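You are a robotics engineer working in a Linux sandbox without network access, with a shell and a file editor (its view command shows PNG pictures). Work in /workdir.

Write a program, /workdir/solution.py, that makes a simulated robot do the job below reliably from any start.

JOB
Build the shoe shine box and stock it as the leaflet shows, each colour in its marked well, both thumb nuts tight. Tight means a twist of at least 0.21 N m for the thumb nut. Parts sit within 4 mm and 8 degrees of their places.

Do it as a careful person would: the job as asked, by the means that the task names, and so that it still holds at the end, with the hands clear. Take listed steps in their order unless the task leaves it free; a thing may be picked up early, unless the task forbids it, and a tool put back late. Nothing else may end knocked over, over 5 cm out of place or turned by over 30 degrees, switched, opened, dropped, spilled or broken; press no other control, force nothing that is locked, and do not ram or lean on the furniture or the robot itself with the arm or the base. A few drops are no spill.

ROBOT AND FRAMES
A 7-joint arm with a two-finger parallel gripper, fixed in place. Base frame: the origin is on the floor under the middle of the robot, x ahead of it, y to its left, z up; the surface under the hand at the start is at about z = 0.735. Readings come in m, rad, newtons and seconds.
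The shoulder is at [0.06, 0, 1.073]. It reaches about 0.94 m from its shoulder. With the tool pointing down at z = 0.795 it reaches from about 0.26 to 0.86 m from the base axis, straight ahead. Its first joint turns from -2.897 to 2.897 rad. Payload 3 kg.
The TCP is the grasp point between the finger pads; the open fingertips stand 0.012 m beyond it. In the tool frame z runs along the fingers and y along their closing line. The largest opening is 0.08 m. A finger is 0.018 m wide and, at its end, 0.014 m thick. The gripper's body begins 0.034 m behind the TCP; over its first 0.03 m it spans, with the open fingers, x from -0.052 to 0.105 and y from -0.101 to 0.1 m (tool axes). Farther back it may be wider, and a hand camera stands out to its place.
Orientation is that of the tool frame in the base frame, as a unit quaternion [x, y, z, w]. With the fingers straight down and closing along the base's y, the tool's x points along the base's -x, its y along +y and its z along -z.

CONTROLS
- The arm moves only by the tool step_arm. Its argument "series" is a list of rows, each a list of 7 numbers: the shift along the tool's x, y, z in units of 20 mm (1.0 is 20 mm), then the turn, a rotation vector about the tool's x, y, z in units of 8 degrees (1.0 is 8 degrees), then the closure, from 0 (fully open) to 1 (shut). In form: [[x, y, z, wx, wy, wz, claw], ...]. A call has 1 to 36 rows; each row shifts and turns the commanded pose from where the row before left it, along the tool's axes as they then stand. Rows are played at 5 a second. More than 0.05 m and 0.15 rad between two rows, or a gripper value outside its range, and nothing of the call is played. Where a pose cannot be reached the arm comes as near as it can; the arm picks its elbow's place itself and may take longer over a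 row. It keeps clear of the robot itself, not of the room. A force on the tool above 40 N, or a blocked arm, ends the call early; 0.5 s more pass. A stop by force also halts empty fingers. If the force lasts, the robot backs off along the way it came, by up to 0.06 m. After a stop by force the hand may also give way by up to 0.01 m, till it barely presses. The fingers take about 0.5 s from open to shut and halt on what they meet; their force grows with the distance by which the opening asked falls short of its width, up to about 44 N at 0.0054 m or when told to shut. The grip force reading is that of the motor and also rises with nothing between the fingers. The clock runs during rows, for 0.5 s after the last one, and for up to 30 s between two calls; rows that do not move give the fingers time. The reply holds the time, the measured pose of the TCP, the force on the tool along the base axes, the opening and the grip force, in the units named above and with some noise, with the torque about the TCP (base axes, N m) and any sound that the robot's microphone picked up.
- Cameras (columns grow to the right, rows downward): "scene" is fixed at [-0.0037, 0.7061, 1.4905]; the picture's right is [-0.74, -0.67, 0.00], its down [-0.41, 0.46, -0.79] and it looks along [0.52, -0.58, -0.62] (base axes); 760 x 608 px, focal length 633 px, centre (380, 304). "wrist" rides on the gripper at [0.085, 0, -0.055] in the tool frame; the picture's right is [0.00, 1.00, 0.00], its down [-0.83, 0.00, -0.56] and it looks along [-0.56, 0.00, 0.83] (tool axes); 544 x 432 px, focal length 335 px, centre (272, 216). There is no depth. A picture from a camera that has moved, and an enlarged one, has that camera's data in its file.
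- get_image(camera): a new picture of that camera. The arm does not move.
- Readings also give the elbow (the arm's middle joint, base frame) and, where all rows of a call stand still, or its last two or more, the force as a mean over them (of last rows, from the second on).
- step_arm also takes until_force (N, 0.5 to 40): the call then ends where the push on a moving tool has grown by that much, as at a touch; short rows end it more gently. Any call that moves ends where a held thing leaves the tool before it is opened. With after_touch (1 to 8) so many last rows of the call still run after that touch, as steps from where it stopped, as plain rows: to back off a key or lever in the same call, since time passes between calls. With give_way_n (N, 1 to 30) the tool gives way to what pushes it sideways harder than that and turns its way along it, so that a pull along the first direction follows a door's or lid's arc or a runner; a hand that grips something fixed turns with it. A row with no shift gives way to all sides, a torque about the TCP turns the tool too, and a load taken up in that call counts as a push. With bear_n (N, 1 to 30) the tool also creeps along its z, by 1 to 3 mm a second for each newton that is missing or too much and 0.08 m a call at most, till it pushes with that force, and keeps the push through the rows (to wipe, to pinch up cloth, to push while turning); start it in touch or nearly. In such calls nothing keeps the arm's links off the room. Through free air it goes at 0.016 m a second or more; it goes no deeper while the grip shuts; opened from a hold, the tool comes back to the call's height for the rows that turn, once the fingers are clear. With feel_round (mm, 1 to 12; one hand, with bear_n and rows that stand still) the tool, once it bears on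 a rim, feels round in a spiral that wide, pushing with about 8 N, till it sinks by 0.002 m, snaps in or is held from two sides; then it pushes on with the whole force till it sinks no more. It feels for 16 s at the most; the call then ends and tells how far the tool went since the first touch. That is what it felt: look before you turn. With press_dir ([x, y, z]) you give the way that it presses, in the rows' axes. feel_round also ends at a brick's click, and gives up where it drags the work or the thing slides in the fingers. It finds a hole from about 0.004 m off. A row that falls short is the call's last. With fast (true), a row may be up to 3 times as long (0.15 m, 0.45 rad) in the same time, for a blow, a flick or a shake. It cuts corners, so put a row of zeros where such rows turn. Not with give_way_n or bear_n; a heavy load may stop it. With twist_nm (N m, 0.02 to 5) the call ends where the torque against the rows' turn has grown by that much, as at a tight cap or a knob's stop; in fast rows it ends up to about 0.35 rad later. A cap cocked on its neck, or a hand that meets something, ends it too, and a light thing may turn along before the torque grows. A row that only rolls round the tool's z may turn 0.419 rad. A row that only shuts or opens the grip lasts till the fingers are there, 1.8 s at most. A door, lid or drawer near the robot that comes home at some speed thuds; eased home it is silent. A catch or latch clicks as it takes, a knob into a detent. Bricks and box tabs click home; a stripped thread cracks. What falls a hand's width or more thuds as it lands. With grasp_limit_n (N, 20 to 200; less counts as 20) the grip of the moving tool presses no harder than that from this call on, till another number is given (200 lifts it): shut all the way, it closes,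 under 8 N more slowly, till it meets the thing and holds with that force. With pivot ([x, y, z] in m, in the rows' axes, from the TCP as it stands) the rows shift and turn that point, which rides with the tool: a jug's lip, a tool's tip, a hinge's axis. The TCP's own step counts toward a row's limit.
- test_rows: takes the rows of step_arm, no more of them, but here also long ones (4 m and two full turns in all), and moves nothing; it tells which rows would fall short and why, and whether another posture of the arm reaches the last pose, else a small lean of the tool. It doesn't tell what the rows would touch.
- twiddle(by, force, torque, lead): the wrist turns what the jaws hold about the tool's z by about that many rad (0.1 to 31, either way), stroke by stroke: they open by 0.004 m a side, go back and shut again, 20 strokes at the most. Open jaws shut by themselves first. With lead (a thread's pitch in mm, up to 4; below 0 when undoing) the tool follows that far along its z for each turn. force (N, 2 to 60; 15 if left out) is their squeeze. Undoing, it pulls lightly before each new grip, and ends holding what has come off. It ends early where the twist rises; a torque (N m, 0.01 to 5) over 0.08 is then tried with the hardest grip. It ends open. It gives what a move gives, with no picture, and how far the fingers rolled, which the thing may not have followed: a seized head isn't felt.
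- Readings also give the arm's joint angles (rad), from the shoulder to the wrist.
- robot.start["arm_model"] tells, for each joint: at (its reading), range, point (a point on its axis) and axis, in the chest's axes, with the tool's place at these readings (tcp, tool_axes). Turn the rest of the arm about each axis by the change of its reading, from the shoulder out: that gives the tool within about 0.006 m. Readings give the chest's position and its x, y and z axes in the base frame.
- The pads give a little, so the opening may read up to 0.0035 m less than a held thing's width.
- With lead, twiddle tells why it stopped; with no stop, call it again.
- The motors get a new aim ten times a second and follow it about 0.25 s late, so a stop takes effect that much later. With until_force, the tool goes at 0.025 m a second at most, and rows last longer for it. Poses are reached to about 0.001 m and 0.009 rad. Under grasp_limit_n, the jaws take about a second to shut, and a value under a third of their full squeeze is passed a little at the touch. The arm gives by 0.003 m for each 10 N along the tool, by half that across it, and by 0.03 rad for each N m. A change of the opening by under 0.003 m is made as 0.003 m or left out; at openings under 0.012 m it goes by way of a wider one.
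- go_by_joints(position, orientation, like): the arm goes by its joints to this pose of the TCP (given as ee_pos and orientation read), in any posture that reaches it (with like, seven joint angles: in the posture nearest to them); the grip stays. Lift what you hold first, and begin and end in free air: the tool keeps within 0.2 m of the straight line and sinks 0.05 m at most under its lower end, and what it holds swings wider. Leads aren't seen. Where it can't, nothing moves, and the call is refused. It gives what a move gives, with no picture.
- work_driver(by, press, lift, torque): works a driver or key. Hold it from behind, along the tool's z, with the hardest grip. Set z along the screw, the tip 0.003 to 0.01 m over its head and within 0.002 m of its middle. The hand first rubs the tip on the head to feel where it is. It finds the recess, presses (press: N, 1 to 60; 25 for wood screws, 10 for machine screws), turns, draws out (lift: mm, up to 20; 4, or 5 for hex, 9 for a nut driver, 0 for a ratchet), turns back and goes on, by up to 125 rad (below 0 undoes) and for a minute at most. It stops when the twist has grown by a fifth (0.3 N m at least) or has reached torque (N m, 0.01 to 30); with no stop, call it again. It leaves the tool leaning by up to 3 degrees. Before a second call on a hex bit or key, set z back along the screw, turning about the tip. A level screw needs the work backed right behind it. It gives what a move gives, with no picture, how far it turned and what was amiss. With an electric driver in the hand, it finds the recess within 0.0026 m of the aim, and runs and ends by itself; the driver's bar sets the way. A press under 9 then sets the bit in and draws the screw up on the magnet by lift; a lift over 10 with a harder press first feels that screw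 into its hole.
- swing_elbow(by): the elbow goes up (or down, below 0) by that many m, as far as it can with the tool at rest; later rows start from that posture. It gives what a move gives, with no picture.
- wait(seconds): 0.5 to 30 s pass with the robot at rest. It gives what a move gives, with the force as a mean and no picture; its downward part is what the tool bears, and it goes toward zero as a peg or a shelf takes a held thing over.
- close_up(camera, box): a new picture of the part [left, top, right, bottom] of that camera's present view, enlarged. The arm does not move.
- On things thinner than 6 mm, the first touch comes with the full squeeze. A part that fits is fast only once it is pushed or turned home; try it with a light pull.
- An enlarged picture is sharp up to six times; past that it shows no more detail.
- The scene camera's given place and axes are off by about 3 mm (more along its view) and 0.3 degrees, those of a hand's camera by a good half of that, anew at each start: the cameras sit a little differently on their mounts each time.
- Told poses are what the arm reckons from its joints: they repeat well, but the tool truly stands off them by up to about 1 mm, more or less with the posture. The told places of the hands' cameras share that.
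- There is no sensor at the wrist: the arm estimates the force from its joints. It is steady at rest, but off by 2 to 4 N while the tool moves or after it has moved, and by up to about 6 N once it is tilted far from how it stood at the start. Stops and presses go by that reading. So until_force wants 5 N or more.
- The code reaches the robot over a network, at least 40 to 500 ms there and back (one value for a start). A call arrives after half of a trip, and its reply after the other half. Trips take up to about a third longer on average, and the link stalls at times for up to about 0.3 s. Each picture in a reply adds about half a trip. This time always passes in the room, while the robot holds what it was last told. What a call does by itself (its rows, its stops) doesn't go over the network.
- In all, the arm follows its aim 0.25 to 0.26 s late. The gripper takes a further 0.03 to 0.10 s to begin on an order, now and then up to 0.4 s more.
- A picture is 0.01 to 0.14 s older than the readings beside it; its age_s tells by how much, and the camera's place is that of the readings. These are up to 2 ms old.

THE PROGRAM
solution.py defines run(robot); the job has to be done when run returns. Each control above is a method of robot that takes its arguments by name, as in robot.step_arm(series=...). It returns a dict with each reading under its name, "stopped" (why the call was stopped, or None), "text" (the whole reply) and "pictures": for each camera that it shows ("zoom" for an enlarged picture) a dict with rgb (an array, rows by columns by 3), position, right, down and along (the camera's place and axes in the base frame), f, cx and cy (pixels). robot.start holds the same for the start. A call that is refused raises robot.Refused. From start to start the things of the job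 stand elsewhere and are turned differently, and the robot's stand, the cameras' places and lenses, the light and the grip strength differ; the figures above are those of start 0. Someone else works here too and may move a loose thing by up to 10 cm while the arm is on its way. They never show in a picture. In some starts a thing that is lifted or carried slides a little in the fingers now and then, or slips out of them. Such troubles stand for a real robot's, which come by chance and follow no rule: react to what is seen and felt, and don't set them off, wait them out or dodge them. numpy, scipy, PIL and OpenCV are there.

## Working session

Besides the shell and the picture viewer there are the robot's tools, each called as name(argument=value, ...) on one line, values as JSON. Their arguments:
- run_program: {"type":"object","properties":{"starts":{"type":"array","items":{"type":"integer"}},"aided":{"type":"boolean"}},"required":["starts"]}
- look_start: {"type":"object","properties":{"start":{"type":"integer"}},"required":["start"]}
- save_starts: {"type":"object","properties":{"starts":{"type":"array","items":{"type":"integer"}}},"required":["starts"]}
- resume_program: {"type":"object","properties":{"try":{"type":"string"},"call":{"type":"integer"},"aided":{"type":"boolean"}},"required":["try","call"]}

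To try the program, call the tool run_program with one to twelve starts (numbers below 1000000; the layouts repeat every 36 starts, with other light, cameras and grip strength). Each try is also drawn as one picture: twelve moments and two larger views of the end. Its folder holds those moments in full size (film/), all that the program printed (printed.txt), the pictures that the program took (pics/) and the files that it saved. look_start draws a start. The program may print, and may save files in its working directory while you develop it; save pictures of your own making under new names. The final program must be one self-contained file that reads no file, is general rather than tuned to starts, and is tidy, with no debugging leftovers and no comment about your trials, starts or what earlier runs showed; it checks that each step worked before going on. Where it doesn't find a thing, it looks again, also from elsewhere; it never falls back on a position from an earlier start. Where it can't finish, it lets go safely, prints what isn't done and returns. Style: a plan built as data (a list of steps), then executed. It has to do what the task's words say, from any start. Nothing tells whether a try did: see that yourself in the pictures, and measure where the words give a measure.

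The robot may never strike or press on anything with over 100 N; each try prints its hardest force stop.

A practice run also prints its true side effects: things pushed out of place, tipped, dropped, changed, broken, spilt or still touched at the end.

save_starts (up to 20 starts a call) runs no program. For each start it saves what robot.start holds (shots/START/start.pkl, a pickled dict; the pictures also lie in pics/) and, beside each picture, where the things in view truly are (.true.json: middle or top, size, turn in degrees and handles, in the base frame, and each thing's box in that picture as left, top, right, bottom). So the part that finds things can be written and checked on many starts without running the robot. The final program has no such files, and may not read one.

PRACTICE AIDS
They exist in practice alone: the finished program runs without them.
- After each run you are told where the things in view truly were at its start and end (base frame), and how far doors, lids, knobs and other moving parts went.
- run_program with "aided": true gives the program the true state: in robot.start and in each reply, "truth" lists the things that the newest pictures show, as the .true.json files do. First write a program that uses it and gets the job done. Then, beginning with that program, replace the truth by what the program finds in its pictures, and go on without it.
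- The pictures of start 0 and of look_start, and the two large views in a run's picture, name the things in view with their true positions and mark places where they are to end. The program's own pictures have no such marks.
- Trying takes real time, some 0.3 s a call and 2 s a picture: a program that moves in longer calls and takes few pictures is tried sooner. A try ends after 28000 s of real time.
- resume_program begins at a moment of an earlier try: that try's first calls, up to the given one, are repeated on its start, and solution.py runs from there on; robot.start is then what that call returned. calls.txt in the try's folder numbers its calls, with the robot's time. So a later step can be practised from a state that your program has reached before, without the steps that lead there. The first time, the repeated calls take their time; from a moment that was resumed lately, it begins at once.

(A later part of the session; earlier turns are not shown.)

```bash
cd /workdir; ls; wc -l src/*.py; cat dev/build.sh; ls -d /workdir/*/ | head -50
```

```text
__pycache__
dev
pics
runs
shots
solution.py
src
start0
   127 src/a_head.py
   170 src/b_shapes.py
   145 src/c_arm.py
   159 src/d_sight.py
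   218 src/e_search.py
   231 src/f_things.py
   328 src/g_plan.py
   340 src/h_scene.py
   444 src/i_work.py
    50 src/y_job.py
     5 src/z_run.py
  2217 total
# usage: [RESUME=state] [FIRST=n] [LAST=n] [EXTRA=file] sh dev/build.sh
cd /workdir
( cat src/[a-y]_*.py; echo "RESUME='$RESUME'; FIRST=${FIRST:-0}; LAST=${LAST:-99}; CAP=${CAP:-1300}; DROP=[$DROP]; SKIP=[$SKIP]"; cat dev/harness.py; [ -n "$EXTRA" ] && cat $EXTRA ) > solution.py
python -m py_compile solution.py
/workdir/__pycache__/
/workdir/dev/
/workdir/pics/
/workdir/runs/
/workdir/shots/
/workdir/src/
/workdir/start0/
```

```bash
cd /workdir; cat src/i_work.py src/y_job.py src/z_run.py
```

```text
# ---------------------------------------------------------------------------------------------- handling

ATTEMPTS = 8
PITCH = 1.25 * MM
THREAD = 7.7 * MM
TWIST = 0.5
NUT_FLATS = 25 * MM, 27.9 * MM


class Worker:
    """Takes things, puts them in their seats and checks that they are there."""

    def __init__(self, scene):
        self.scene, self.arm = scene, scene.arm
        self.done, self.jams, self.troubled = set(), 0, False

    # Taking

    def approach(self, tool, spheres):
        """Goes to where the hand can come down to the tool pose in a straight line."""
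        way = Z if self.scene.held else way_up(tool)
        q, room = self.arm.chain.postures(tool[None])
        q, reached = self.arm.chain.solve(shifted(tool, rise(tool, spheres, 0.15 + 0.09 * tool[2, 2]) / way[2] * way)[None], q)
        if room[0] < 0 or not reached[0]:
            raise Trouble("the place is out of reach")
        self.scene.travel(q[0])
        self.arm.pause()

    def take(self, thing, move, views):
        """Grips the thing, checking on the way down that it is still there, and lifts it a little."""
        scene, arm, kind = self.scene, self.arm, thing.kind
        thing.pose = move.tool @ inverse(move.hold)
        arm.grip(move.gap)
        self.approach(move.tool, hand_points(move.gap))
        for height in (0.035, 0):
            views = [*views, scene.picture(scene.surroundings(thing, 0.012))]
            found = scene.refit(thing, views[-1:], 2, 1.5)
            if found.quality < kind.sure - 0.08:
                raise Trouble(f"the {thing} is not where it was")
            thing.pose = scene.refit(thing, views, 1.5, 0.3 if kind.round else 1).pose
            tool = pose((thing.pose @ move.hold)[:3, 3], (move.tool if kind.round else thing.pose @ move.hold)[:3, :3])
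            if height:
                scene.check(arm.move(shifted(tool, height * way_up(tool)), rest=2))
            else:
                scene.check(arm.move(tool, stride=0.004, rest=1, until_force=9))
        arm.grip(0, rows=3)
        if not -5 * MM < arm.gap - move.grips.width < 2 * MM:
            scene.miss(thing)
            raise Trouble(f"the fingers closed to {arm.gap / MM:.0f} mm on the {thing}")
        self.lift(thing, move.grips, inverse(move.hold))

    def lift(self, thing, grips, in_hand):
        scene, arm = self.scene, self.arm
        scene.held, scene.grips, scene.in_hand, scene.as_taken = thing, grips, in_hand, in_hand
        thing.guesses, thing.near, thing.step, self.jams = [thing.pose], None, None, 0
        scene.check(arm.move(shifted(arm.aim, 0.03 * Z), stride=0.005, until_force=20))
        arm.pause()

    def push(self, thing, push):
        """Slides or turns a thing that the fingers can't straddle squarely, or snatches it and lays it elsewhere."""
        scene, arm, track = self.scene, self.arm, push.track
        arm.grip(OPEN)
        self.approach(track[0], hand_points(OPEN))
        if scene.refit(thing, [scene.picture(scene.surroundings(thing, 0.012))], 2, 1.5).quality < thing.kind.sure - 0.08:
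            raise Trouble(f"the {thing} is not where it was")
        arm.grip(push.gap, rows=3)
        scene.check(arm.move(shifted(track[0], 0.035 * Z), rest=2))
        scene.check(arm.move(track[0], stride=0.004, rest=1, until_force=9))
        if len(track) == 1:
            for gap in (0.06, 0.045, 0):
                arm.grip(gap, rows=3)
            widths = 2 * thing.kind.shape.profile[:, 0]
            self.lift(thing, Grips(widths.min(), widths.max(), None, None), inverse(track[0]) @ push.end)
            return self.set_down()
        arm.follow([T for a, b in zip(track, track[1:]) for T in steps_between(a, b, 0.003)], until_force=10)
        shift = (arm.tool[:3, 3] - track[0, :3, 3]) * (1, 1, 0)
        scene.lose(thing, thing.centre + shift)
        scene.check(arm.move(shifted(arm.aim, -2 * MM * unit(shift)), rest=1))
        scene.check(arm.move(shifted(arm.aim, 0.03 * Z), stride=0.005))
        scene.rise()
        arm.grip(0.06)

    def make_room(self, thing, goals, waiting):
        """For a thing that can't be taken: sets aside a loose thing or one of the stock that hinders, or else pushes it."""
        scene, chain, resting = self.scene, self.arm.chain, self.scene.resting_goals(thing)
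        loose = scene.loose(thing, *waiting)
        stock = [t for t in scene.standing(thing, *waiting) if t.step and t.step.mark is not None]
        for others, stage in itertools.product((loose, loose + stock), (goals, resting)):
            move = plan_pick(chain, thing.kind, thing.pose, stage, scene.solids(thing, *others))
            hindering = move and in_the_way(others, np.concatenate([column(move.tool), column(move.end)]), hand_points(move.gap))
            if hindering:
                return self.set_aside(hindering[0], (thing, *waiting))
        push = plan_push(chain, thing.kind, thing.pose, resting, scene.solids(thing, *loose))
        if push is None:
            raise Trouble(f"there is no way to take the {thing}")
        hindering = in_the_way(loose, np.concatenate([column(push.track[0]), push.track, column(push.track[-1])]), hand_points(push.gap))
        hindering += in_the_way(loose, steps_between(thing.pose, push.end, 0.01), part_points(thing.kind.shape), -2 * MM)
        return self.set_aside(hindering[0], (thing, *waiting)) if hindering else self.push(thing, push)

    def advance(self, thing, views, stages, waiting=()):
        """Takes the thing for the first of the stages (goals) that is within one move, and returns that.

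        If none is, or something lies on it, it does something towards that.
        """
        scene, first = self.scene, next(stages)
        on_top = [t for t in scene.lying_on(*thing.solid, thing) if t not in waiting]
        if on_top:
            return self.set_aside(on_top[0], (thing, *waiting))
        for goals in itertools.chain([first], stages):
            move = plan_pick(self.arm.chain, thing.kind, thing.pose, goals, scene.solids(thing))
            if move:
                self.take(thing, move, views)
                return goals
        return self.make_room(thing, first, waiting)

    def set_aside(self, thing, waiting=()):
        """Moves the thing to a free place, or else does something towards that."""
        views = self.scene.inspect(thing)
        goals = self.advance(thing, views, iter([self.scene.resting_goals(thing, away=0.06)]), waiting)
        if goals:
            self.set_down(goals)

    def fetch(self, thing, step):
        """Takes the thing for its seat, unless it has dropped into that. What lies on the base is cleared away first."""
        scene = self.scene
        for _ in range(10):
            litter = [t for t in scene.loose(thing) if (np.abs(place(inverse(scene.base), t.centre)) < (0.16, 0.09, 1)).all()]
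            litter += scene.lying_on(thing.kind.shape, step.seat(scene), thing)
            if litter:
                self.set_aside(litter[0])
                continue
            views, goals = scene.inspect(thing), step.goals(scene)
            if np.linalg.norm(thing.pose[:3, 3] - step.seat(scene)[:3, 3]) < 0.01 and self.sits(thing, step, views):
                return
            stage = self.advance(thing, views, scene.stages(thing, goals))
            if stage is goals:
                return
            if stage:
                self.set_down(stage)
        raise Trouble(f"there is no way to take the {thing}")

    # Putting

    def hover(self, goals):
        """Brings the held thing over the goal that suits its hold best, choosing anew if it moves in the fingers.

        Returns which goal that is and the drop for it, or None.
        """
        scene, arm = self.scene, self.arm
        scene.refit_load([scene.picture()], margin=0.11)
        for _ in range(3):
            hold = inverse(scene.in_hand)
            costs, tools, drops = placements(arm.chain, scene.grips.span, hold[None], goals.poses, scene.solids(), goals.drops)
            best = best_placement(goals.costs + costs[0], tools[0], scene.grips.span, scene.solids())
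            if best is None:
                return None
            scene.held.guesses.append(goals.poses[best])
            scene.rise()
            self.approach(goals.poses[best] @ hold, scene.spheres())
            scene.refit_load([scene.picture()])
            distance, angle = gap_between(hold, inverse(scene.in_hand))
            if distance < 4 * MM and angle < 3 * DEG:
                break
        return best, drops[0, best]

    def set_down(self, goals=None):
        """Sets the held thing down at one of the goals, or else in any resting place."""
        scene, arm, thing = self.scene, self.arm, self.scene.held
        choice = goals and self.hover(goals)
        if not choice:
            goals = scene.resting_goals(thing)
            choice = self.hover(goals)
        if not choice:
            raise Trouble(f"the {thing} can't be set down as it is held")
        goal = goals.poses[choice[0]]
        thing.rests += (goal,)
        scene.check(arm.move(shifted(goal @ inverse(scene.in_hand), (0.012 if thing.kind.round else 0.018) * Z), rest=2))
        if thing.kind.round:
            arm.move(shifted(arm.aim, -0.014 * Z), stride=MM, rest=1, until_force=6)
            scene.check()
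        elif abs(goal[2, 0]) > 0.9:
            self.peck(goal[:3, 1])
        else:
            self.lower(goal, 0.015, 0)
        self.release()

    def peck(self, sideways):
        """Tries spots side by side till the end of the held panel finds the gap between the rack's jaws, and lowers it in."""
        arm, above = self.arm, self.arm.aim
        for start in shifted(above, np.outer(np.array([0, 1, -1, 2, -2, 3, -3, 4, -4]) * 1.4 * MM, sideways)):
            self.scene.check(arm.move(shifted(start, 2 * MM * Z), rest=1))
            if not arm.move(shifted(start, -0.011 * Z), stride=MM, rest=1, until_force=6):
                arm.move(shifted(start, -0.018 * Z), stride=1.5 * MM, rest=1, until_force=6)
                return self.scene.check()
            self.scene.check(arm.move(shifted(start, 2 * MM * Z)))
        raise Trouble(f"the {self.scene.held} does not go into the rack")

    def release(self):
        scene, arm = self.scene, self.arm
        thing, scene.held = scene.held, None
        thing.pose, thing.guesses = scene.load, []
        arm.grip(max(scene.grips.span, arm.gap) + 2 * SLACK, rows=2)
        scene.check(arm.move(shifted(arm.aim, (0.115 + 0.09 * arm.aim[2, 2]) * way_up(arm.aim)), stride=0.006))
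        scene.rise()

    def settle(self, goal, ends):
        """Brings the ends (points of the tool's frame) to where the goal has them, sideways to a fraction of a millimetre.

        The joints stick and then slip, so the tool is jogged off and back till it comes to rest well enough.
        """
        arm, offsets = self.arm, []
        self.scene.check(arm.move(goal, stride=0.004, rest=1))
        for tries in range(12):
            misses = (carry(arm.tool, ends) - carry(goal, ends)) @ goal[:3, 1]
            if np.abs(misses).max() < (0.2 + 0.025 * tries) * MM:
                break
            offsets.append(step_between(arm.aim, arm.tool))
            aim = nudged(goal, -np.sum(offsets, 0) / (len(offsets) + 1))
            miss = step_between(goal, arm.tool)
            jog = np.array([0, 1.5 * MM, 0, 0, 0, 0.012]) * np.sign(miss) * (np.abs(miss) > (1, 0.1 * MM, 1, 1, 1, 0.0012))
            self.scene.check(arm.follow([nudged(aim, jog)] * 3 + [aim] * 2))

    def measure(self):
        """Measures the base and the held thing in one picture; returns whether enough of the base showed."""
        views = [self.scene.picture()]
        self.scene.refit_load(views)
        return self.scene.refit_base(views)

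    def height(self, seat):
        """How high the held thing's foot is over the seat."""
        return self.scene.load[2, 3] - seat[2, 3]

    def put(self, step):
        """Brings the held thing over its seat, aligns it by eye and lowers it in."""
        scene, arm, kind = self.scene, self.arm, step.kind
        choice = self.hover(step.goals(scene))
        if choice is None:
            self.set_down()
            raise Trouble("it could not be put in as it was held")
        which, drop = choice

        def over(height):
            return shifted(step.goals(scene).poses[which], height * Z) @ inverse(scene.in_hand)

        if not self.measure():
            above, middle = arm.aim, pose(place(scene.load, kind.shape.middle))
            scene.check(arm.move(middle @ spin(np.copysign(1.2, arm.q[6])) @ inverse(middle) @ above, rest=2))
            self.measure()
            scene.check(arm.move(above))
        scene.check(arm.move(over(kind.entry + 0.012), rest=3))
        self.measure()
        if kind.round:
            scene.check(arm.move(over(kind.entry + 3 * MM), stride=0.004, rest=1))
        else:
            self.settle(over(kind.entry + 3 * MM), carry(scene.in_hand, np.outer((-1, 1), kind.shape.high[0] * X)))
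        self.lower(step.seat(scene), kind.entry, drop)

    def stir(self, depth, radius):
        """Sinks slowly by depth while going round in widening circles, so that an edge that has caught slips into its seat."""
        rows = np.arange(1, 29)
        radii = radius * np.interp(rows, (0, 3, 18, 25, 28), (0, 0.25, 1, 1, 0))
        offsets = radii[:, None] * level(rows * np.pi / 3) - np.outer(np.interp(rows, (0, 6, 28), (0, 0.6, 1)) * depth, Z)
        self.arm.follow(shifted(self.arm.aim, offsets), until_force=25)
        self.scene.check()

    def lower(self, seat, entry, drop):
        """Lowers the held thing from over the entry of its seat till it is home, or within the drop of that."""
        scene, arm = self.scene, self.arm

        def down_to(height, stride, force):
            stopped = arm.move(shifted(arm.aim, (height - self.height(seat)) * Z), stride=stride, rest=1, until_force=force)
            scene.check()
            return stopped

        kind = scene.held.kind
        if kind.round:
            down_to(entry - 5 * MM, MM, 7)
        for radius in np.array([3, 4, 4] if kind.panel else [1.4, 2, 2.6]) * MM:
            if self.height(seat) > entry - 3.5 * MM:
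                self.stir(np.clip(self.height(seat) - entry, 0, 3 * MM) + (7 if kind.panel else 4) * MM, radius)
            stopped = down_to(drop + 5 * MM, 3 * MM, 10) if self.height(seat) > drop + 7 * MM else None
            stopped = stopped or down_to(drop - 0.5 * MM, 1.5 * MM, 8)
            if self.height(seat) < min(drop + 4 * MM, entry - 2.5 * MM):
                return
            self.stir(2 * MM, radius if kind.panel else 1.4 * MM)
        self.jams += 1
        raise Trouble(f"the {scene.held} stops {self.height(seat) / MM:.0f} mm over its seat")

    def sits(self, thing, step, views):
        """Whether the views show the thing in its seat."""
        found, seat, middle = self.scene.locate(thing, views), step.seat(self.scene), thing.kind.shape.middle
        off = np.linalg.norm(place(found.pose, middle) - place(seat, middle))
        if found.quality > thing.kind.sure and off < 3.2 * MM and angle_between(found.pose[:3, 2], Z) < 6 * DEG:
            thing.pose, thing.step = pose(seat[:3, 3], tip_onto(found.pose[:3, 2], Z) @ found.pose[:3, :3]), step
        return thing.step is step

    # Screwing

    def straddle(self, nut, axes):
        """Measures the nut on its stud from just above it, and lowers the open fingers round it."""
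        scene, arm = self.scene, self.arm
        arm.grip(NUTS.grips[0].width + 4 * SLACK)
        scene.check(arm.move(pose(place(nut.pose, 0.028 * Z), axes), rest=2))
        views = [scene.picture()]
        scene.refit_base(views)
        found = fit(NUT, nut.pose, views, [0.5, 0.5, 3, 0, 0, 0], reaches=(4, 2.5, 1.5, 1))
        if found.quality < NUTS.sure - 0.08:
            scene.lose(nut, nut.centre)
            raise Trouble("the nut is not on its stud")
        nut.pose = found.pose
        scene.check(arm.move(pose(place(nut.pose, 0.018 * Z), axes), stride=0.003, rest=1, until_force=9))

    def withstands(self):
        """Turns the nut on with the hardest grip; returns whether it stays behind, so that its corners force the fingers apart.

        That takes a twist of about half a newton metre.
        """
        arm = self.arm
        arm.grip(0, rows=3)
        least = arm.gap
        for _ in range(22):
            self.scene.check(arm.follow([arm.aim @ spin(0.06)]))
            least = min(least, arm.gap)
            if NUT_FLATS[0] < least < NUT_FLATS[1] and arm.gap > least + 0.45 * MM:
                return True
        return False

    # The actions of the plan

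    def look_round(self, step):
        self.scene.explore(PLAN)

    def fit_in(self, step):
        scene = self.scene
        things = [t for t in scene.things if (t.kind, t.paint, t.step) == (step.kind, scene.marks.get(step, t.paint), None)]
        if scene.held and (scene.held not in things or self.jams > 1):
            self.set_down()
        if scene.held is None:
            for lost in [t for t in scene.things if t.pose is None and t.near is not None]:
                scene.inspect(lost)
            seat = step.seat(scene)[:3, 3]
            self.fetch(min(things, key=lambda t: np.inf if t.pose is None else np.linalg.norm(t.centre - seat) + (t.pose[2, 2] < 0.98)), step)
        thing = scene.held
        if thing is None:
            return
        self.put(step)
        self.release()
        self.arm.pause()
        views = [scene.picture()]
        scene.refit_base(views)
        if not (self.sits(thing, step, views) or self.sits(thing, step, scene.inspect(thing))):
            raise Trouble(f"the {thing} does not sit right")

    def tighten(self, step):
        """Runs the nut down, centring the hand on it every two turns, till it is seen on the foot rest and withstands a hard twist."""
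        scene, arm = self.scene, self.arm
        nut = min((t for t in scene.things if t.kind is NUTS and t.step), key=lambda t: np.linalg.norm(t.centre - step.seat(scene)[:3, 3]))
        tools = nut.pose @ pose(0.019 * Z, tool_axes(around(12)))
        arm.grip(NUTS.grips[0].width + 4 * SLACK)
        costs = stances(arm.chain, tools, arm.gap, scene.solids(nut), 0.06)
        costs += stances(arm.chain, tools @ spin(1.3), arm.gap, scene.solids(nut), 0.06)
        self.approach(tools[costs.argmin()], hand_points(arm.gap))
        axes, stopped = tip_onto(arm.aim[:3, 2], -Z) @ arm.aim[:3, :3], None
        for _ in range(14):
            self.straddle(nut, axes)
            slack = nut.pose[2, 3] - step.seat(scene)[2, 3]
            stiff = (stopped or slack < MM) and self.withstands()
            if stiff and slack < 2.2 * MM:
                arm.grip(NUTS.grips[0].width + 4 * SLACK, rows=2)
                return scene.rise()
            by = -3.0 if stiff else float(np.clip(2 * np.pi * slack / PITCH + 2, 3, 12.5))
            stopped = arm.call("twiddle", by=by, force=40 if stiff else 15, torque=TWIST, lead=np.sign(by) * PITCH / MM)
            arm.aim = arm.tool
            nut.pose = shifted(nut.pose, -np.clip(arm.reply["fingers rolled"] / (2 * np.pi) * PITCH, -MM, max(slack, 0)) * Z)
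        raise Trouble("the nut does not come tight")

    def review(self, step):
        """Looks whether all that has been put in still sits; what doesn't is sought, and its step is to be done again."""
        scene = self.scene
        views = scene.tour(REVIEW_SIGHTS, 0.3)
        scene.refit_base(views)
        for thing in [t for t in scene.things if t.step]:
            found = scene.refit(thing, views, 1, 1.5)
            if found.count > 60 and found.quality < thing.kind.sure - 0.08:
                its_step, thing.step = thing.step, None
                self.sits(thing, its_step, scene.inspect(thing))

    def withdraw(self, step):
        self.scene.rise()
        self.scene.gaze(place(self.scene.base, 0.08 * Z), 0, 35, 0.45)

    # Carrying out

    def back_off(self):
        """Frees the hand after trouble; a thing that it holds stays in it."""
        if self.scene.held is None:
            self.arm.grip(min(self.arm.gap + 0.014, OPEN), rows=2)
        self.scene.rise()
        if self.scene.held is None:
            self.arm.grip(0.06)
        self.arm.pause()

    def let_go(self):
        """Sets down what is held, in its resting place or else straight below, and takes the hand clear."""
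        def lower_and_release():
            self.arm.move(shifted(self.arm.aim, (TABLE - self.arm.aim[2, 3]) * Z), stride=0.005, until_force=6)
            self.release()

        for action in (self.back_off, self.set_down, lower_and_release):
            try:
                if self.scene.held or action == self.back_off:
                    action()
            except Trouble as trouble:
                print(f"letting go: {trouble}")

    def undone(self, plan):
        """A step that has put a thing in its seat counts only while that thing is there."""
        seated = [thing.step for thing in self.scene.things]
        return [step for step in plan if step not in (seated if step.action is Worker.fit_in else self.done)]

    def attempt(self, step):
        try:
            if self.troubled:
                self.back_off()
            step.action(self, step)
            self.done.add(step)
            self.troubled = False
        except Trouble as trouble:
            print(f"{step.name}: {trouble}")
            self.troubled = True

    def carry_out(self, plan):
        """Always goes on with the first step that isn't done."""
        tries = Counter()
        while (left := self.undone(plan)) and tries[left[0]] < ATTEMPTS:
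            tries[left[0]] += 1
            self.attempt(left[0])
        if left:
            self.let_go()
            print("Not done: " + "; ".join(step.name for step in left))
        else:
            print("The box is built and stocked, and both nuts are tight.")


# ---------------------------------------------------------------------------------------------- the job

@dataclass(eq=False)
class Step:
    """An action, the kind of part for it, its seat as a function of the scene, and the spot that shows which paint goes there."""
    name: str
    action: object
    kind: Kind = None
    seat: object = None
    mark: np.ndarray = None

    def goals(self, scene):
        return Goals(self.seat(scene) @ spin(around(self.kind.spins)), 0, self.kind.drops, self.kind.grips)


def at(x, y, z, degrees=0):
    return lambda scene: scene.base @ flat(x * MM, y * MM, degrees * DEG, z * MM)


def between_cleats(scene):
    a, b = (thing.pose[:3, 3] for thing in scene.things if thing.kind is SIDES)
    return flat(*(a + b)[:2] / 2, heading(a - b), scene.base[2, 3] + 14 * MM)


def dot(x, y, z, radius):
    return ring(radius, z, x, y, 8) * MM


STOCK = {TINS: ["black", "brown", "cream"], BOTTLES: ["blue", "white"], DAUBERS: ["black", "brown", "cream"], SIDES: ["red"] * 2,
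         DIVIDERS: ["yellow"], ENDS: ["green"] * 2, RESTS: ["black"], NUTS: ["yellow"] * 2}

PLAN = [
    Step("finding the base and the parts", Worker.look_round),
    *[Step("a tin into its well", Worker.fit_in, TINS, at(x, y, 28), dot(x, y, 28, 7)) for x, y in TIN_WELLS],
    *[Step("a bottle into its well", Worker.fit_in, BOTTLES, at(x, y, 14), dot(x + 26, y, 30.3, 1.5)) for x, y in BOTTLE_WELLS],
    *[Step("a dauber into its well", Worker.fit_in, DAUBERS, at(x, y, 14), dot(x + 16, y, 30.3, 1.5)) for x, y in DAUBER_WELLS],
    Step("checking the stock", Worker.review),
    Step("the far side panel, cleats inward", Worker.fit_in, SIDES, at(0, 75.1, 14, 180)),
    Step("the near side panel, cleats inward", Worker.fit_in, SIDES, at(0, -75.1, 14)),
    Step("the divider between the cleats", Worker.fit_in, DIVIDERS, between_cleats),
    *[Step("an end panel into its slots", Worker.fit_in, ENDS, at(x, 0, 14, 90)) for x in (145.15, -145.15)],
    Step("checking the walls", Worker.review),
    Step("the foot rest onto the studs", Worker.fit_in, RESTS, at(0, 0, 139)),
    *[step for x, y in STUDS for step in (Step("a thumb nut onto its stud", Worker.fit_in, NUTS, at(x, y, 151 + THREAD / MM)),
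                                          Step("a thumb nut tight", Worker.tighten, NUTS, at(x, y, 151)))],
    Step("the first nut still tight", Worker.tighten, NUTS, at(*STUDS[0], 151)),
    Step("the hand clear", Worker.withdraw),
]


def run(robot):
    things = [Thing(kind, paint) for kind, paints in STOCK.items() for paint in paints]
    Worker(Scene(Arm(robot), things)).carry_out(PLAN)
```

```bash
cd /workdir; cat dev/harness.py; RESUME="033:74:378:0:12 033:105:401:0:9 034:13:85:10:12 033:78:154:0:5" CAP=900 sh dev/build.sh; ls runs | tail -20
```

```text
import pickle, io, time, traceback, builtins
np.set_printoptions(precision=2, suppress=True, linewidth=170)
_log = None
def log(*a, **k):
    global _log
    if _log is None: _log = open('log.txt', 'w', buffering=1)
    builtins.print(*a, **k, file=_log)
def print(*a):
    log('!! #%d' % Proxy.me.n, *[str(x)[:260] for x in a])
def say(*a):
    log(*a); builtins.print(*a)
class Proxy:
    def __init__(s, robot, n): s.r, s.n, s.Refused, s.start, s.known, s.inhand, s.scene, s.step = robot, n, robot.Refused, robot.start, [], None, None, 0; Proxy.me = s
    def watch(s, r):
        sc = s.scene
        if 'ee_pos' in r: s.T = pose(r['ee_pos'], Rotation.from_quat(r['orientation']).as_matrix())
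        truth = [dict(dict(tilt=0, yaw=0), **t) for t in r.get('truth') or []]
        if not truth or not hasattr(s, 'T'): return
        for name in {t['name'] for t in truth}:
            new = [t for t in truth if t['name'] == name]; old = [t for t in s.known if t['name'] == name]
            while len(old) < (2 if name in ('thumb nut', 'red side panel', 'green end panel') else 1):
                old.append(dict(name=name, centre=None)); s.known.append(old[-1])
            C = np.array([[0.06 if o['centre'] is None else np.linalg.norm(np.subtract(t['centre'], o['centre'])) for o in old] for t in new])
            for i, j in zip(*linear_sum_assignment(np.sqrt(C))):
                t, o = new[i], old[j]
                mine = sc and sc.held and sc.held.kind.name.split()[-1] in name and np.linalg.norm(place(s.T @ sc.in_hand, sc.held.kind.shape.middle) - t['centre']) < 0.04
                if mine:
                    c = place(inverse(s.T), t['centre']) / MM
                    if s.inhand is None or np.linalg.norm(c - s.inhand) > 1.8:
                        log('   T #%d held %s in tool %s, believed %s tilt %s' % (s.n, name, c.round(1), (place(sc.in_hand, sc.held.kind.shape.middle) / MM).round(1), t['tilt'])); s.inhand = c
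                elif o['centre'] is not None and (C[i, j] > 0.004 or abs(t['tilt'] - o['tilt']) > 6):
                    log('   T #%d %s moved %s -> %s tilt %s -> %s yaw %s -> %s (tcp %s)' % (s.n, name, o['centre'], t['centre'], o['tilt'], t['tilt'], o['yaw'], t['yaw'], s.T[:3, 3].round(2)))
                elif o['centre'] is not None: continue
                o.update(t)
        if not (sc and sc.held): s.inhand = None
    def __getattr__(s, name):
        def f(**k):
            s.n += 1
            if s.n > CAP: log('!! CAP'); raise SystemExit
            r = getattr(s.r, name)(**k)
            s.last = r
            extra = [l[:110] for l in r['text'].split('\n') if l.split(':')[0] not in ('time_s','ee_pos','orientation','ft_force','mean force','moment','finger_gap','grip_force','joint angles','elbow','chest position','chest axes', "joints allow a turn about the tool's z of", 'strokes')]
            if extra and 'ft_force' in r: log('   #%d %s: %s' % (s.n, name, ' / '.join(extra)), r['ft_force'], r['moment'])
            s.watch(r)
            return r
        return f
for _i, _s in enumerate(PLAN): globals()['STEP%d' % _i] = _s
del _s
def _globals(): return {id(v): k for k, v in globals().items() if isinstance(v, (type, Shape, Kind, Step)) and (not isinstance(v, type) or v.__module__ == __name__)}
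def save(obj, name):
    G = _globals()
    class P(pickle.Pickler):
        def persistent_id(s, o): return 'robot' if isinstance(o, Proxy) else G.get(id(o))
    with open(name, 'wb') as f: P(f).dump(obj)
def restore(name, robot):
    class U(pickle.Unpickler):
        def persistent_load(s, k): return robot if k == 'robot' else globals()[k]
    return U(open(name, 'rb')).load()
def show(D): return '[%s | %s]' % (' '.join('%.1f' % v for v in D[:3, 3] / MM), ' '.join('%.2f' % v for v in turn_vector(D[:3, :3]) / DEG))
def wrap(cls, name, after, first=None):
    old = getattr(cls, name)
    def new(self, *a, **k):
        before = (self.fixtures.get(BASE), self.in_hand) if cls is Scene else None
        if first: first(self, *a, **k)
        r = old(self, *a, **k)
        if after: after(self, before, r, *a, **k)
        return r
    setattr(cls, name, new)
def N(): return Proxy.me.n
def overlay(scene, view, items, tag):
    im = view.rgb.copy()
    for shape, T, bl in items:
        p = carry(T, shape.edges(place(inverse(T), view.eye))[0]); p = p[view.shows(p, bl)]
        for u in view.project(p): cv2.circle(im, (int(u[0] * 16), int(u[1] * 16)), 10, (0, 255, 0), -1, cv2.LINE_AA, 4)
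    cv2.imwrite('v%04d_%s.jpg' % (view.n, tag), im[..., ::-1], [cv2.IMWRITE_JPEG_QUALITY, 85])
def _pic(s, b, v, *a):
    v.n = N()
    meta = View.__new__(View); meta.__dict__.update(v.__dict__); meta.rgb = None; meta.blurs = {}
    save((meta, s.fixtures, s.things, s.held, s.in_hand, Proxy.me.last.get('truth')), 'p%04d.pkl' % v.n)
wrap(Scene, 'picture', _pic)
def _refit(s, b, f, thing, views, *a, **k):
    log('   #%d refit %s q%.2f n%d %s tilt %.0f' % (N(), thing, f.quality, f.count, show(inverse(thing.pose) @ f.pose), angle_between(f.pose[:3, 2], Z) / DEG))
    for v in views[-2:]: overlay(s, v, [(thing.kind.shape, f.pose, s.blockers(thing))], 'r')
wrap(Scene, 'refit', _refit)
wrap(Scene, 'refit_base', lambda s, b, f, views: log('   #%d base %s q%.2f %s' % (N(), f, fit(BASE, s.base, views, [0] * 6, s.blockers(BASE), (1.2,)).quality, show(inverse(b[0]) @ s.base))))
def _load(s, b, f, views, *a, **k):
    log('   #%d load q%.2f n%d %s' % (N(), f.quality, f.count, show(inverse(b[1]) @ s.in_hand)))
    overlay(s, views[0], [(s.held.kind.shape, f.pose, []), (BASE, s.base, s.blockers(BASE))], 'l')
wrap(Scene, 'refit_load', _load)
def listing(s): return '; '.join('%s %s' % (t, None if t.pose is None else '%s t%.0f' % ((place(inverse(s.base), t.centre) / MM).round().astype(int), angle_between(t.pose[:3, 2], Z) / DEG)) for t in s.things if not t.step)
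wrap(Scene, 'explore', lambda s, *a: log('explored: cpu %.0f' % time.process_time(), 'fixtures', len(s.fixtures), 'mount', show(inverse(s.told_lens) @ s.lens), list(s.marks.values()), '\n   ', listing(s)))
_identify = identify
def identify(survey, wanted, *a):
    _identify(survey, wanted, *a)
    log('   #%d identify' % N(), ['%s %s' % (t, None if t.pose is None else '%s t%.0f' % (t.centre, angle_between(t.pose[:3, 2], Z) / DEG)) for t in wanted] if len(wanted) < 4 else '')
def _locate(s, b, f, thing, views):
    log('   #%d locate %s q%.2f n%d %s tilt %.0f' % (N(), thing, f.quality, f.count, show(inverse(thing.pose) @ f.pose), angle_between(f.pose[:3, 2], Z) / DEG))
    for v in views[-2:]: overlay(s, v, [(thing.kind.shape, f.pose, s.blockers(thing))], 'r')
wrap(Scene, 'locate', _locate)
wrap(Scene, 'lose', None, lambda s, t, near: log('!! #%d lost %s near %s' % (N(), t, near)))
wrap(Worker, 'settle', lambda s, b, r, goal, *a: log('   #%d settled %s' % (N(), show(inverse(goal) @ s.arm.tool))))
wrap(Worker, 'stir', lambda s, b, r, *a: log('   #%d stirred %s force %s' % (N(), show(inverse(s.scene.base) @ s.scene.load), s.arm.force)))
wrap(Worker, 'take', lambda s, *a: log('   #%d gap %.1f' % (N(), s.arm.gap / MM)),
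     lambda s, t, move, *a: log('!  #%d take %s cost %.1f gap %.0f hold %s tool z %s' % (N(), t, move.cost, move.gap / MM, show(move.hold @ spin(np.pi, Y)), move.tool[:3, 2])))
wrap(Worker, 'release', None, lambda s: log('   #%d release at %s force %s' % (N(), show(inverse(s.scene.base) @ s.scene.load), s.arm.force)))
wrap(Worker, 'set_aside', None, lambda s, t, *a: log('!! #%d set aside %s' % (N(), t)))
wrap(Worker, 'push', None, lambda s, t, p: log('!! #%d push %s gap %.0f n %d move %s' % (N(), t, p.gap / MM, len(p.track), show(inverse(s.scene.base) @ p.end @ inverse(t.pose) @ s.scene.base))))
wrap(Worker, 'lift', lambda s, *a: log('   #%d lifted gap %.1f' % (N(), s.arm.gap / MM)), lambda s, *a: log('   #%d shut gap %.1f force %s' % (N(), s.arm.gap / MM, s.arm.force)))
wrap(Worker, 'make_room', None, lambda s, t, *a: (save(s, 's%04d.pkl' % N()), log('!! #%d make room %s' % (N(), t))))
wrap(Worker, 'set_down', None, lambda s, *a: log('!! #%d set down %s' % (N(), s.scene.held)))
wrap(Worker, 'advance', None, lambda s, t, *a: (save(s, 'a%04d.pkl' % N()), log('   #%d advance %s at %s cpu %.0f' % (N(), t, show(inverse(s.scene.base) @ t.pose), time.process_time()))))
wrap(Worker, 'withstands', lambda s, b, r: log('   #%d withstands %s gap %.1f' % (N(), r, s.arm.gap / MM)))
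wrap(Worker, 'straddle', lambda s, b, r, nut, *a: log('   #%d nut at %s' % (N(), show(inverse(s.scene.base) @ nut.pose))))
_travel = Scene.travel
def travel(s, q):
    P = Proxy.me
    if s.held and P.step in DROP:
        DROP.remove(P.step); arm = s.arm
        rng = np.random.default_rng(int(abs(arm.q[0]) * 1e5))
        stops = [arm.q, *route(arm.chain, arm.q, q, s.spheres(), s.solids(), s.floor)]
        way = arm.chain.forward(np.concatenate([np.linspace(a, b, 6)[1:] for a, b in zip(stops, stops[1:])]))[0]
        way = [T for a, b in zip([arm.aim, *way], way) for T in steps_between(a, b, 0.035)]
        k = rng.integers(0, len(way)); way = (way + [way[-1]] * 4)[:k + 5]
        arm.follow(way[:max(0, k - 6)]); rows = []
        for i in range(max(0, k - 6), len(way)):
            step = inverse(arm.aim) @ way[i]; arm.aim = way[i]
            rows.append([*(step[:3, 3] / 0.02).tolist(), *(turn_vector(step[:3, :3]) / (8 * DEG)).tolist(), 1.0 if i < k else max(0, 1 - (s.grips.width + 0.008) / OPEN)])
        arm.call('step_arm', series=rows); arm.grip(0, rows=3)
        log('!! #%d FORCED DROP of %s at %s' % (N(), s.held, (place(inverse(s.base), way[k][:3, 3]) / MM).round()))
    _travel(s, q)
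Scene.travel = travel
def _attempt(s, step):
    if PLAN.index(step) >= LAST: raise SystemExit
    save(s, 's%04d.pkl' % N())
    if Proxy.me.start.get('truth') is not None and PLAN.index(step): s.arm.robot.get_image(camera='scene')
    Proxy.me.step = PLAN.index(step)
    log('STEP %d %s %s call %d cpu %.0f' % (PLAN.index(step), s.scene.marks.get(step, ''), step.name, N(), time.process_time()))
wrap(Worker, 'attempt', None, _attempt)
def run(robot):
    robot = Proxy(robot, 0)
    if RESUME:
        global FIRST, LAST, SKIP
        options = []
        for spec in RESUME.split():
            run_, start_, n_, *rest = spec.split(':'); path = '/workdir/runs/%s_start%s/s%04d.pkl' % (run_, start_, int(n_))
            w = restore(path, robot); options.append((np.abs(w.arm.q - robot.start['joint angles']).max(), int(n_), rest, w))
        off, robot.n, rest, worker = min(options, key=lambda o: o[0]); log('resumed', off)
        if rest: FIRST, LAST = map(int, rest[:2])
    else:
        worker = Worker(Scene(Arm(robot), [Thing(k, p) for k, ps in STOCK.items() for p in ps]))
    robot.scene = worker.scene
    plan = [s for i, s in enumerate(PLAN) if i == 0 or (i >= FIRST and i not in SKIP)]
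    try: worker.carry_out(plan)
    except SystemExit: pass
    except Exception: log(traceback.format_exc()); builtins.print('CRASH')
    save(worker, 's%04d.pkl' % N())
    say('left', [PLAN.index(s) for s in worker.undone(plan) if PLAN.index(s) < LAST], 'calls', N(), 'cpu %.0f' % time.process_time())
032_start34
032_start35
032_start37
032_start55
033_start101
033_start105
033_start74
033_start76
033_start78
033_start83
033_start84
033_start86
033_start92
033_start93
033_start96
033_start97
034_start13
035_start55
036_start55
037_start55
```

resume_program(try="033_start74", call=378, aided=true)

```text
start 74: the program ran to its end; ended at 1016 s after 256 calls; force stops 0; side effects: none; picture: runs/038_start74/film.png
truly, at the start (base frame, m): shine box base middle [0.507, 0.344, 0.818], turned -45.0 degrees; green end panel middle [0.134, 0.621, 0.805], turned 48.0 degrees; red side panel middle [0.304, 0.572, 0.769], turned 48.0 degrees; green end panel middle [0.241, 0.737, 0.805], turned 48.0 degrees; red side panel middle [0.373, 0.511, 0.761], turned -133.0 degrees; yellow divider middle [0.275, 0.6, 0.769], turned 48.0 degrees; foot rest middle [0.231, 0.64, 0.762], turned 48.0 degrees; black polish tin middle [0.851, 0.073, 0.752], turned 33.0 degrees; black dauber middle [0.757, 0.221, 0.787], turned 27.0 degrees; brown polish tin middle [0.801, 0.26, 0.753], turned 179.0 degrees; brown dauber middle [0.631, 0.193, 0.787], turned -145.0 degrees; cream polish tin middle [0.623, 0.042, 0.753], turned 65.0 degrees; cream dauber middle [0.869, 0.132, 0.787], turned 123.0 degrees; blue bottle middle [0.705, 0.109, 0.789], turned -21.0 degrees; white bottle middle [0.727, -0.017, 0.789], turned 83.0 degrees; thumb nut middle [0.772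, 0.118, 0.751], turned 67.0 degrees
truly, at the end (base frame, m): shine box base middle [0.507, 0.344, 0.818], turned -45.0 degrees; green end panel middle [0.134, 0.621, 0.805], turned 48.0 degrees; red side panel middle [0.456, 0.293, 0.775], turned -45.0 degrees; green end panel middle [0.241, 0.737, 0.805], turned 48.0 degrees; red side panel middle [0.558, 0.396, 0.775], turned 135.0 degrees; yellow divider middle [0.275, 0.6, 0.769], turned 48.0 degrees; foot rest middle [0.23, 0.64, 0.762], turned 48.0 degrees; black polish tin middle [0.508, 0.292, 0.773], turned -37.0 degrees; black dauber middle [0.45, 0.341, 0.793], turned -82.0 degrees; brown polish tin middle [0.559, 0.343, 0.773], turned -136.0 degrees; brown dauber middle [0.481, 0.372, 0.793], turned -12.0 degrees; cream polish tin middle [0.569, 0.282, 0.773], turned 154.0 degrees; cream dauber middle [0.511, 0.401, 0.793], turned 124.0 degrees; thumb nut middle [0.772, 0.118, 0.751], turned 67.0 degrees; thumb nut middle [0.742, 0.297, 0.751], turned -9.0 degrees; polish board middle [0.734, 0.141, 0.747], turned -44.0 degrees
left [] calls 634 cpu 147
```

resume_program(try="033_start105", call=401, aided=true)

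```text
start 105: the program ran to its end; ended at 797 s after 102 calls; force stops 0; side effects: none; picture: runs/039_start105/film.png
truly, at the start (base frame, m): shine box base middle [0.495, 0.371, 0.818], turned -46.0 degrees; green end panel middle [0.136, 0.605, 0.805], turned 45.0 degrees; red side panel middle [0.304, 0.549, 0.769], turned 45.0 degrees; green end panel middle [0.248, 0.717, 0.805], turned 45.0 degrees; red side panel middle [0.335, 0.517, 0.769], turned 45.0 degrees; yellow divider middle [0.275, 0.577, 0.769], turned 45.0 degrees; foot rest middle [0.233, 0.62, 0.762], turned 45.0 degrees; black polish tin middle [0.798, 0.06, 0.753], turned 20.0 degrees; black dauber middle [0.778, 0.374, 0.746], turned 166.0 degrees; brown polish tin middle [0.516, 0.108, 0.751], turned -32.0 degrees; brown dauber middle [0.905, 0.188, 0.787], turned -104.0 degrees; cream polish tin middle [0.599, 0.034, 0.752], turned 69.0 degrees; cream dauber middle [0.703, 0.141, 0.787], turned 86.0 degrees; blue bottle middle [0.589, 0.228, 0.763], turned -144.0 degrees; white bottle middle [0.729, 0.289, 0.789], turned 25.0 degrees; thumb nut middle [0.676, 0.085, 0.751], turned 178.0 degrees
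truly, at the end (base frame, m): shine box base middle [0.495, 0.371, 0.818], turned -46.0 degrees; green end panel middle [0.136, 0.605, 0.805], turned 45.0 degrees; red side panel middle [0.304, 0.549, 0.769], turned 45.0 degrees; green end panel middle [0.248, 0.717, 0.805], turned 45.0 degrees; red side panel middle [0.335, 0.517, 0.769], turned 45.0 degrees; yellow divider middle [0.275, 0.577, 0.769], turned 45.0 degrees; foot rest middle [0.233, 0.62, 0.762], turned 45.0 degrees; black polish tin middle [0.496, 0.318, 0.773], turned 35.0 degrees; black dauber middle [0.439, 0.368, 0.793], turned -97.0 degrees; brown polish tin middle [0.549, 0.369, 0.773], turned 42.0 degrees; brown dauber middle [0.469, 0.398, 0.793], turned 61.0 degrees; cream polish tin middle [0.557, 0.306, 0.773], turned 109.0 degrees; cream dauber middle [0.499, 0.427, 0.793], turned 71.0 degrees; blue bottle middle [0.41, 0.41, 0.795], turned 180.0 degrees; white bottle middle [0.458, 0.457, 0.795], turned 9.0 degrees; thumb nut middle [0.676, 0.085, 0.751], turned 178.0 degrees
left [] calls 503 cpu 31
```

resume_program(try="034_start13", call=85, aided=true)

```text
start 13: the program ran to its end; ended at 294 s after 91 calls; force stops 0; side effects: none; picture: runs/040_start13/film.png
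truly, at the start (base frame, m): shine box base middle [0.527, 0.388, 0.818], turned -46.0 degrees; green end panel middle [0.118, 0.605, 0.805], turned 47.0 degrees; red side panel middle [0.287, 0.554, 0.769], turned 47.0 degrees; green end panel middle [0.226, 0.72, 0.805], turned 47.0 degrees; red side panel middle [0.36, 0.491, 0.742], turned -133.0 degrees; yellow divider middle [0.258, 0.581, 0.769], turned 47.0 degrees; foot rest middle [0.214, 0.622, 0.762], turned 47.0 degrees; black polish tin middle [0.839, 0.062, 0.751], turned -34.0 degrees; black dauber middle [0.882, 0.175, 0.787], turned -161.0 degrees; brown polish tin middle [0.527, 0.092, 0.751], turned 11.0 degrees; brown dauber middle [0.817, 0.335, 0.746], turned 134.0 degrees; cream polish tin middle [0.631, 0.028, 0.753], turned 32.0 degrees; cream dauber middle [0.601, 0.184, 0.787], turned -154.0 degrees; blue bottle middle [0.657, 0.207, 0.789], turned -62.0 degrees; white bottle middle [0.817, 0.202, 0.789], turned -126.0 degrees; thumb nut middle [0.626, 0.108, 0.751], turned 42.0 degrees
truly, at the end (base frame, m): shine box base middle [0.527, 0.388, 0.818], turned -46.0 degrees; green end panel middle [0.118, 0.605, 0.805], turned 47.0 degrees; red side panel middle [0.579, 0.438, 0.775], turned 134.0 degrees; green end panel middle [0.226, 0.72, 0.805], turned 47.0 degrees; red side panel middle [0.475, 0.339, 0.775], turned -46.0 degrees; yellow divider middle [0.258, 0.581, 0.769], turned 47.0 degrees; foot rest middle [0.214, 0.622, 0.762], turned 47.0 degrees; black polish tin middle [0.839, 0.062, 0.751], turned -34.0 degrees; black dauber middle [0.882, 0.175, 0.787], turned -161.0 degrees; brown polish tin middle [0.527, 0.092, 0.751], turned 11.0 degrees; brown dauber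 middle [0.817, 0.335, 0.746], turned 134.0 degrees; cream polish tin middle [0.631, 0.028, 0.753], turned 32.0 degrees; cream dauber middle [0.601, 0.184, 0.787], turned -154.0 degrees; blue bottle middle [0.657, 0.207, 0.789], turned -62.0 degrees; white bottle middle [0.817, 0.202, 0.789], turned -126.0 degrees; thumb nut middle [0.626, 0.108, 0.751], turned 42.0 degrees
left [] calls 176 cpu 26
```

resume_program(try="033_start78", call=154, aided=true)

```text
start 78: the program ran to its end; ended at 473 s after 112 calls; force stops 0; side effects: none; picture: runs/041_start78/film.png
truly, at the start (base frame, m): shine box base middle [0.422, 0.37, 0.818], turned -43.0 degrees; green end panel middle [0.047, 0.6, 0.805], turned 47.0 degrees; red side panel middle [0.216, 0.549, 0.769], turned 47.0 degrees; green end panel middle [0.155, 0.715, 0.805], turned 47.0 degrees; red side panel middle [0.249, 0.518, 0.769], turned 47.0 degrees; yellow divider middle [0.187, 0.577, 0.769], turned 47.0 degrees; foot rest middle [0.143, 0.618, 0.762], turned 47.0 degrees; black polish tin middle [0.607, 0.038, 0.753], turned 56.0 degrees; black dauber middle [0.683, -0.03, 0.779], turned 173.0 degrees; brown polish tin middle [0.484, 0.14, 0.753], turned -145.0 degrees; brown dauber middle [0.656, 0.314, 0.787], turned 8.0 degrees; cream polish tin middle [0.536, 0.188, 0.753], turned -109.0 degrees; cream dauber middle [0.8, 0.234, 0.779], turned -5.0 degrees; blue bottle middle [0.727, 0.26, 0.789], turned 133.0 degrees; white bottle middle [0.877, 0.217, 0.75], turned 137.0 degrees; thumb nut middle [0.677, 0.119, 0.751], turned -51.0 degrees
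truly, at the end (base frame, m): shine box base middle [0.422, 0.37, 0.818], turned -43.0 degrees; green end panel middle [0.047, 0.6, 0.805], turned 47.0 degrees; red side panel middle [0.216, 0.549, 0.769], turned 47.0 degrees; green end panel middle [0.155, 0.715, 0.805], turned 47.0 degrees; red side panel middle [0.249, 0.518, 0.769], turned 47.0 degrees; yellow divider middle [0.187, 0.577, 0.769], turned 47.0 degrees; foot rest middle [0.143, 0.618, 0.762], turned 47.0 degrees; black polish tin middle [0.426, 0.318, 0.773], turned 88.0 degrees; black dauber middle [0.683, -0.03, 0.779], turned 173.0 degrees; brown polish tin middle [0.474, 0.369, 0.773], turned -127.0 degrees; brown dauber middle [0.656, 0.314, 0.787], turned 8.0 degrees; cream polish tin middle [0.486, 0.31, 0.773], turned -2.0 degrees; cream dauber middle [0.566, 0.049, 0.787], turned -20.0 degrees; blue bottle middle [0.727, 0.26, 0.789], turned 133.0 degrees; white bottle middle [0.38, 0.455, 0.795], turned -115.0 degrees; thumb nut middle [0.677, 0.119, 0.751], turned -51.0 degrees
left [] calls 266 cpu 113
```

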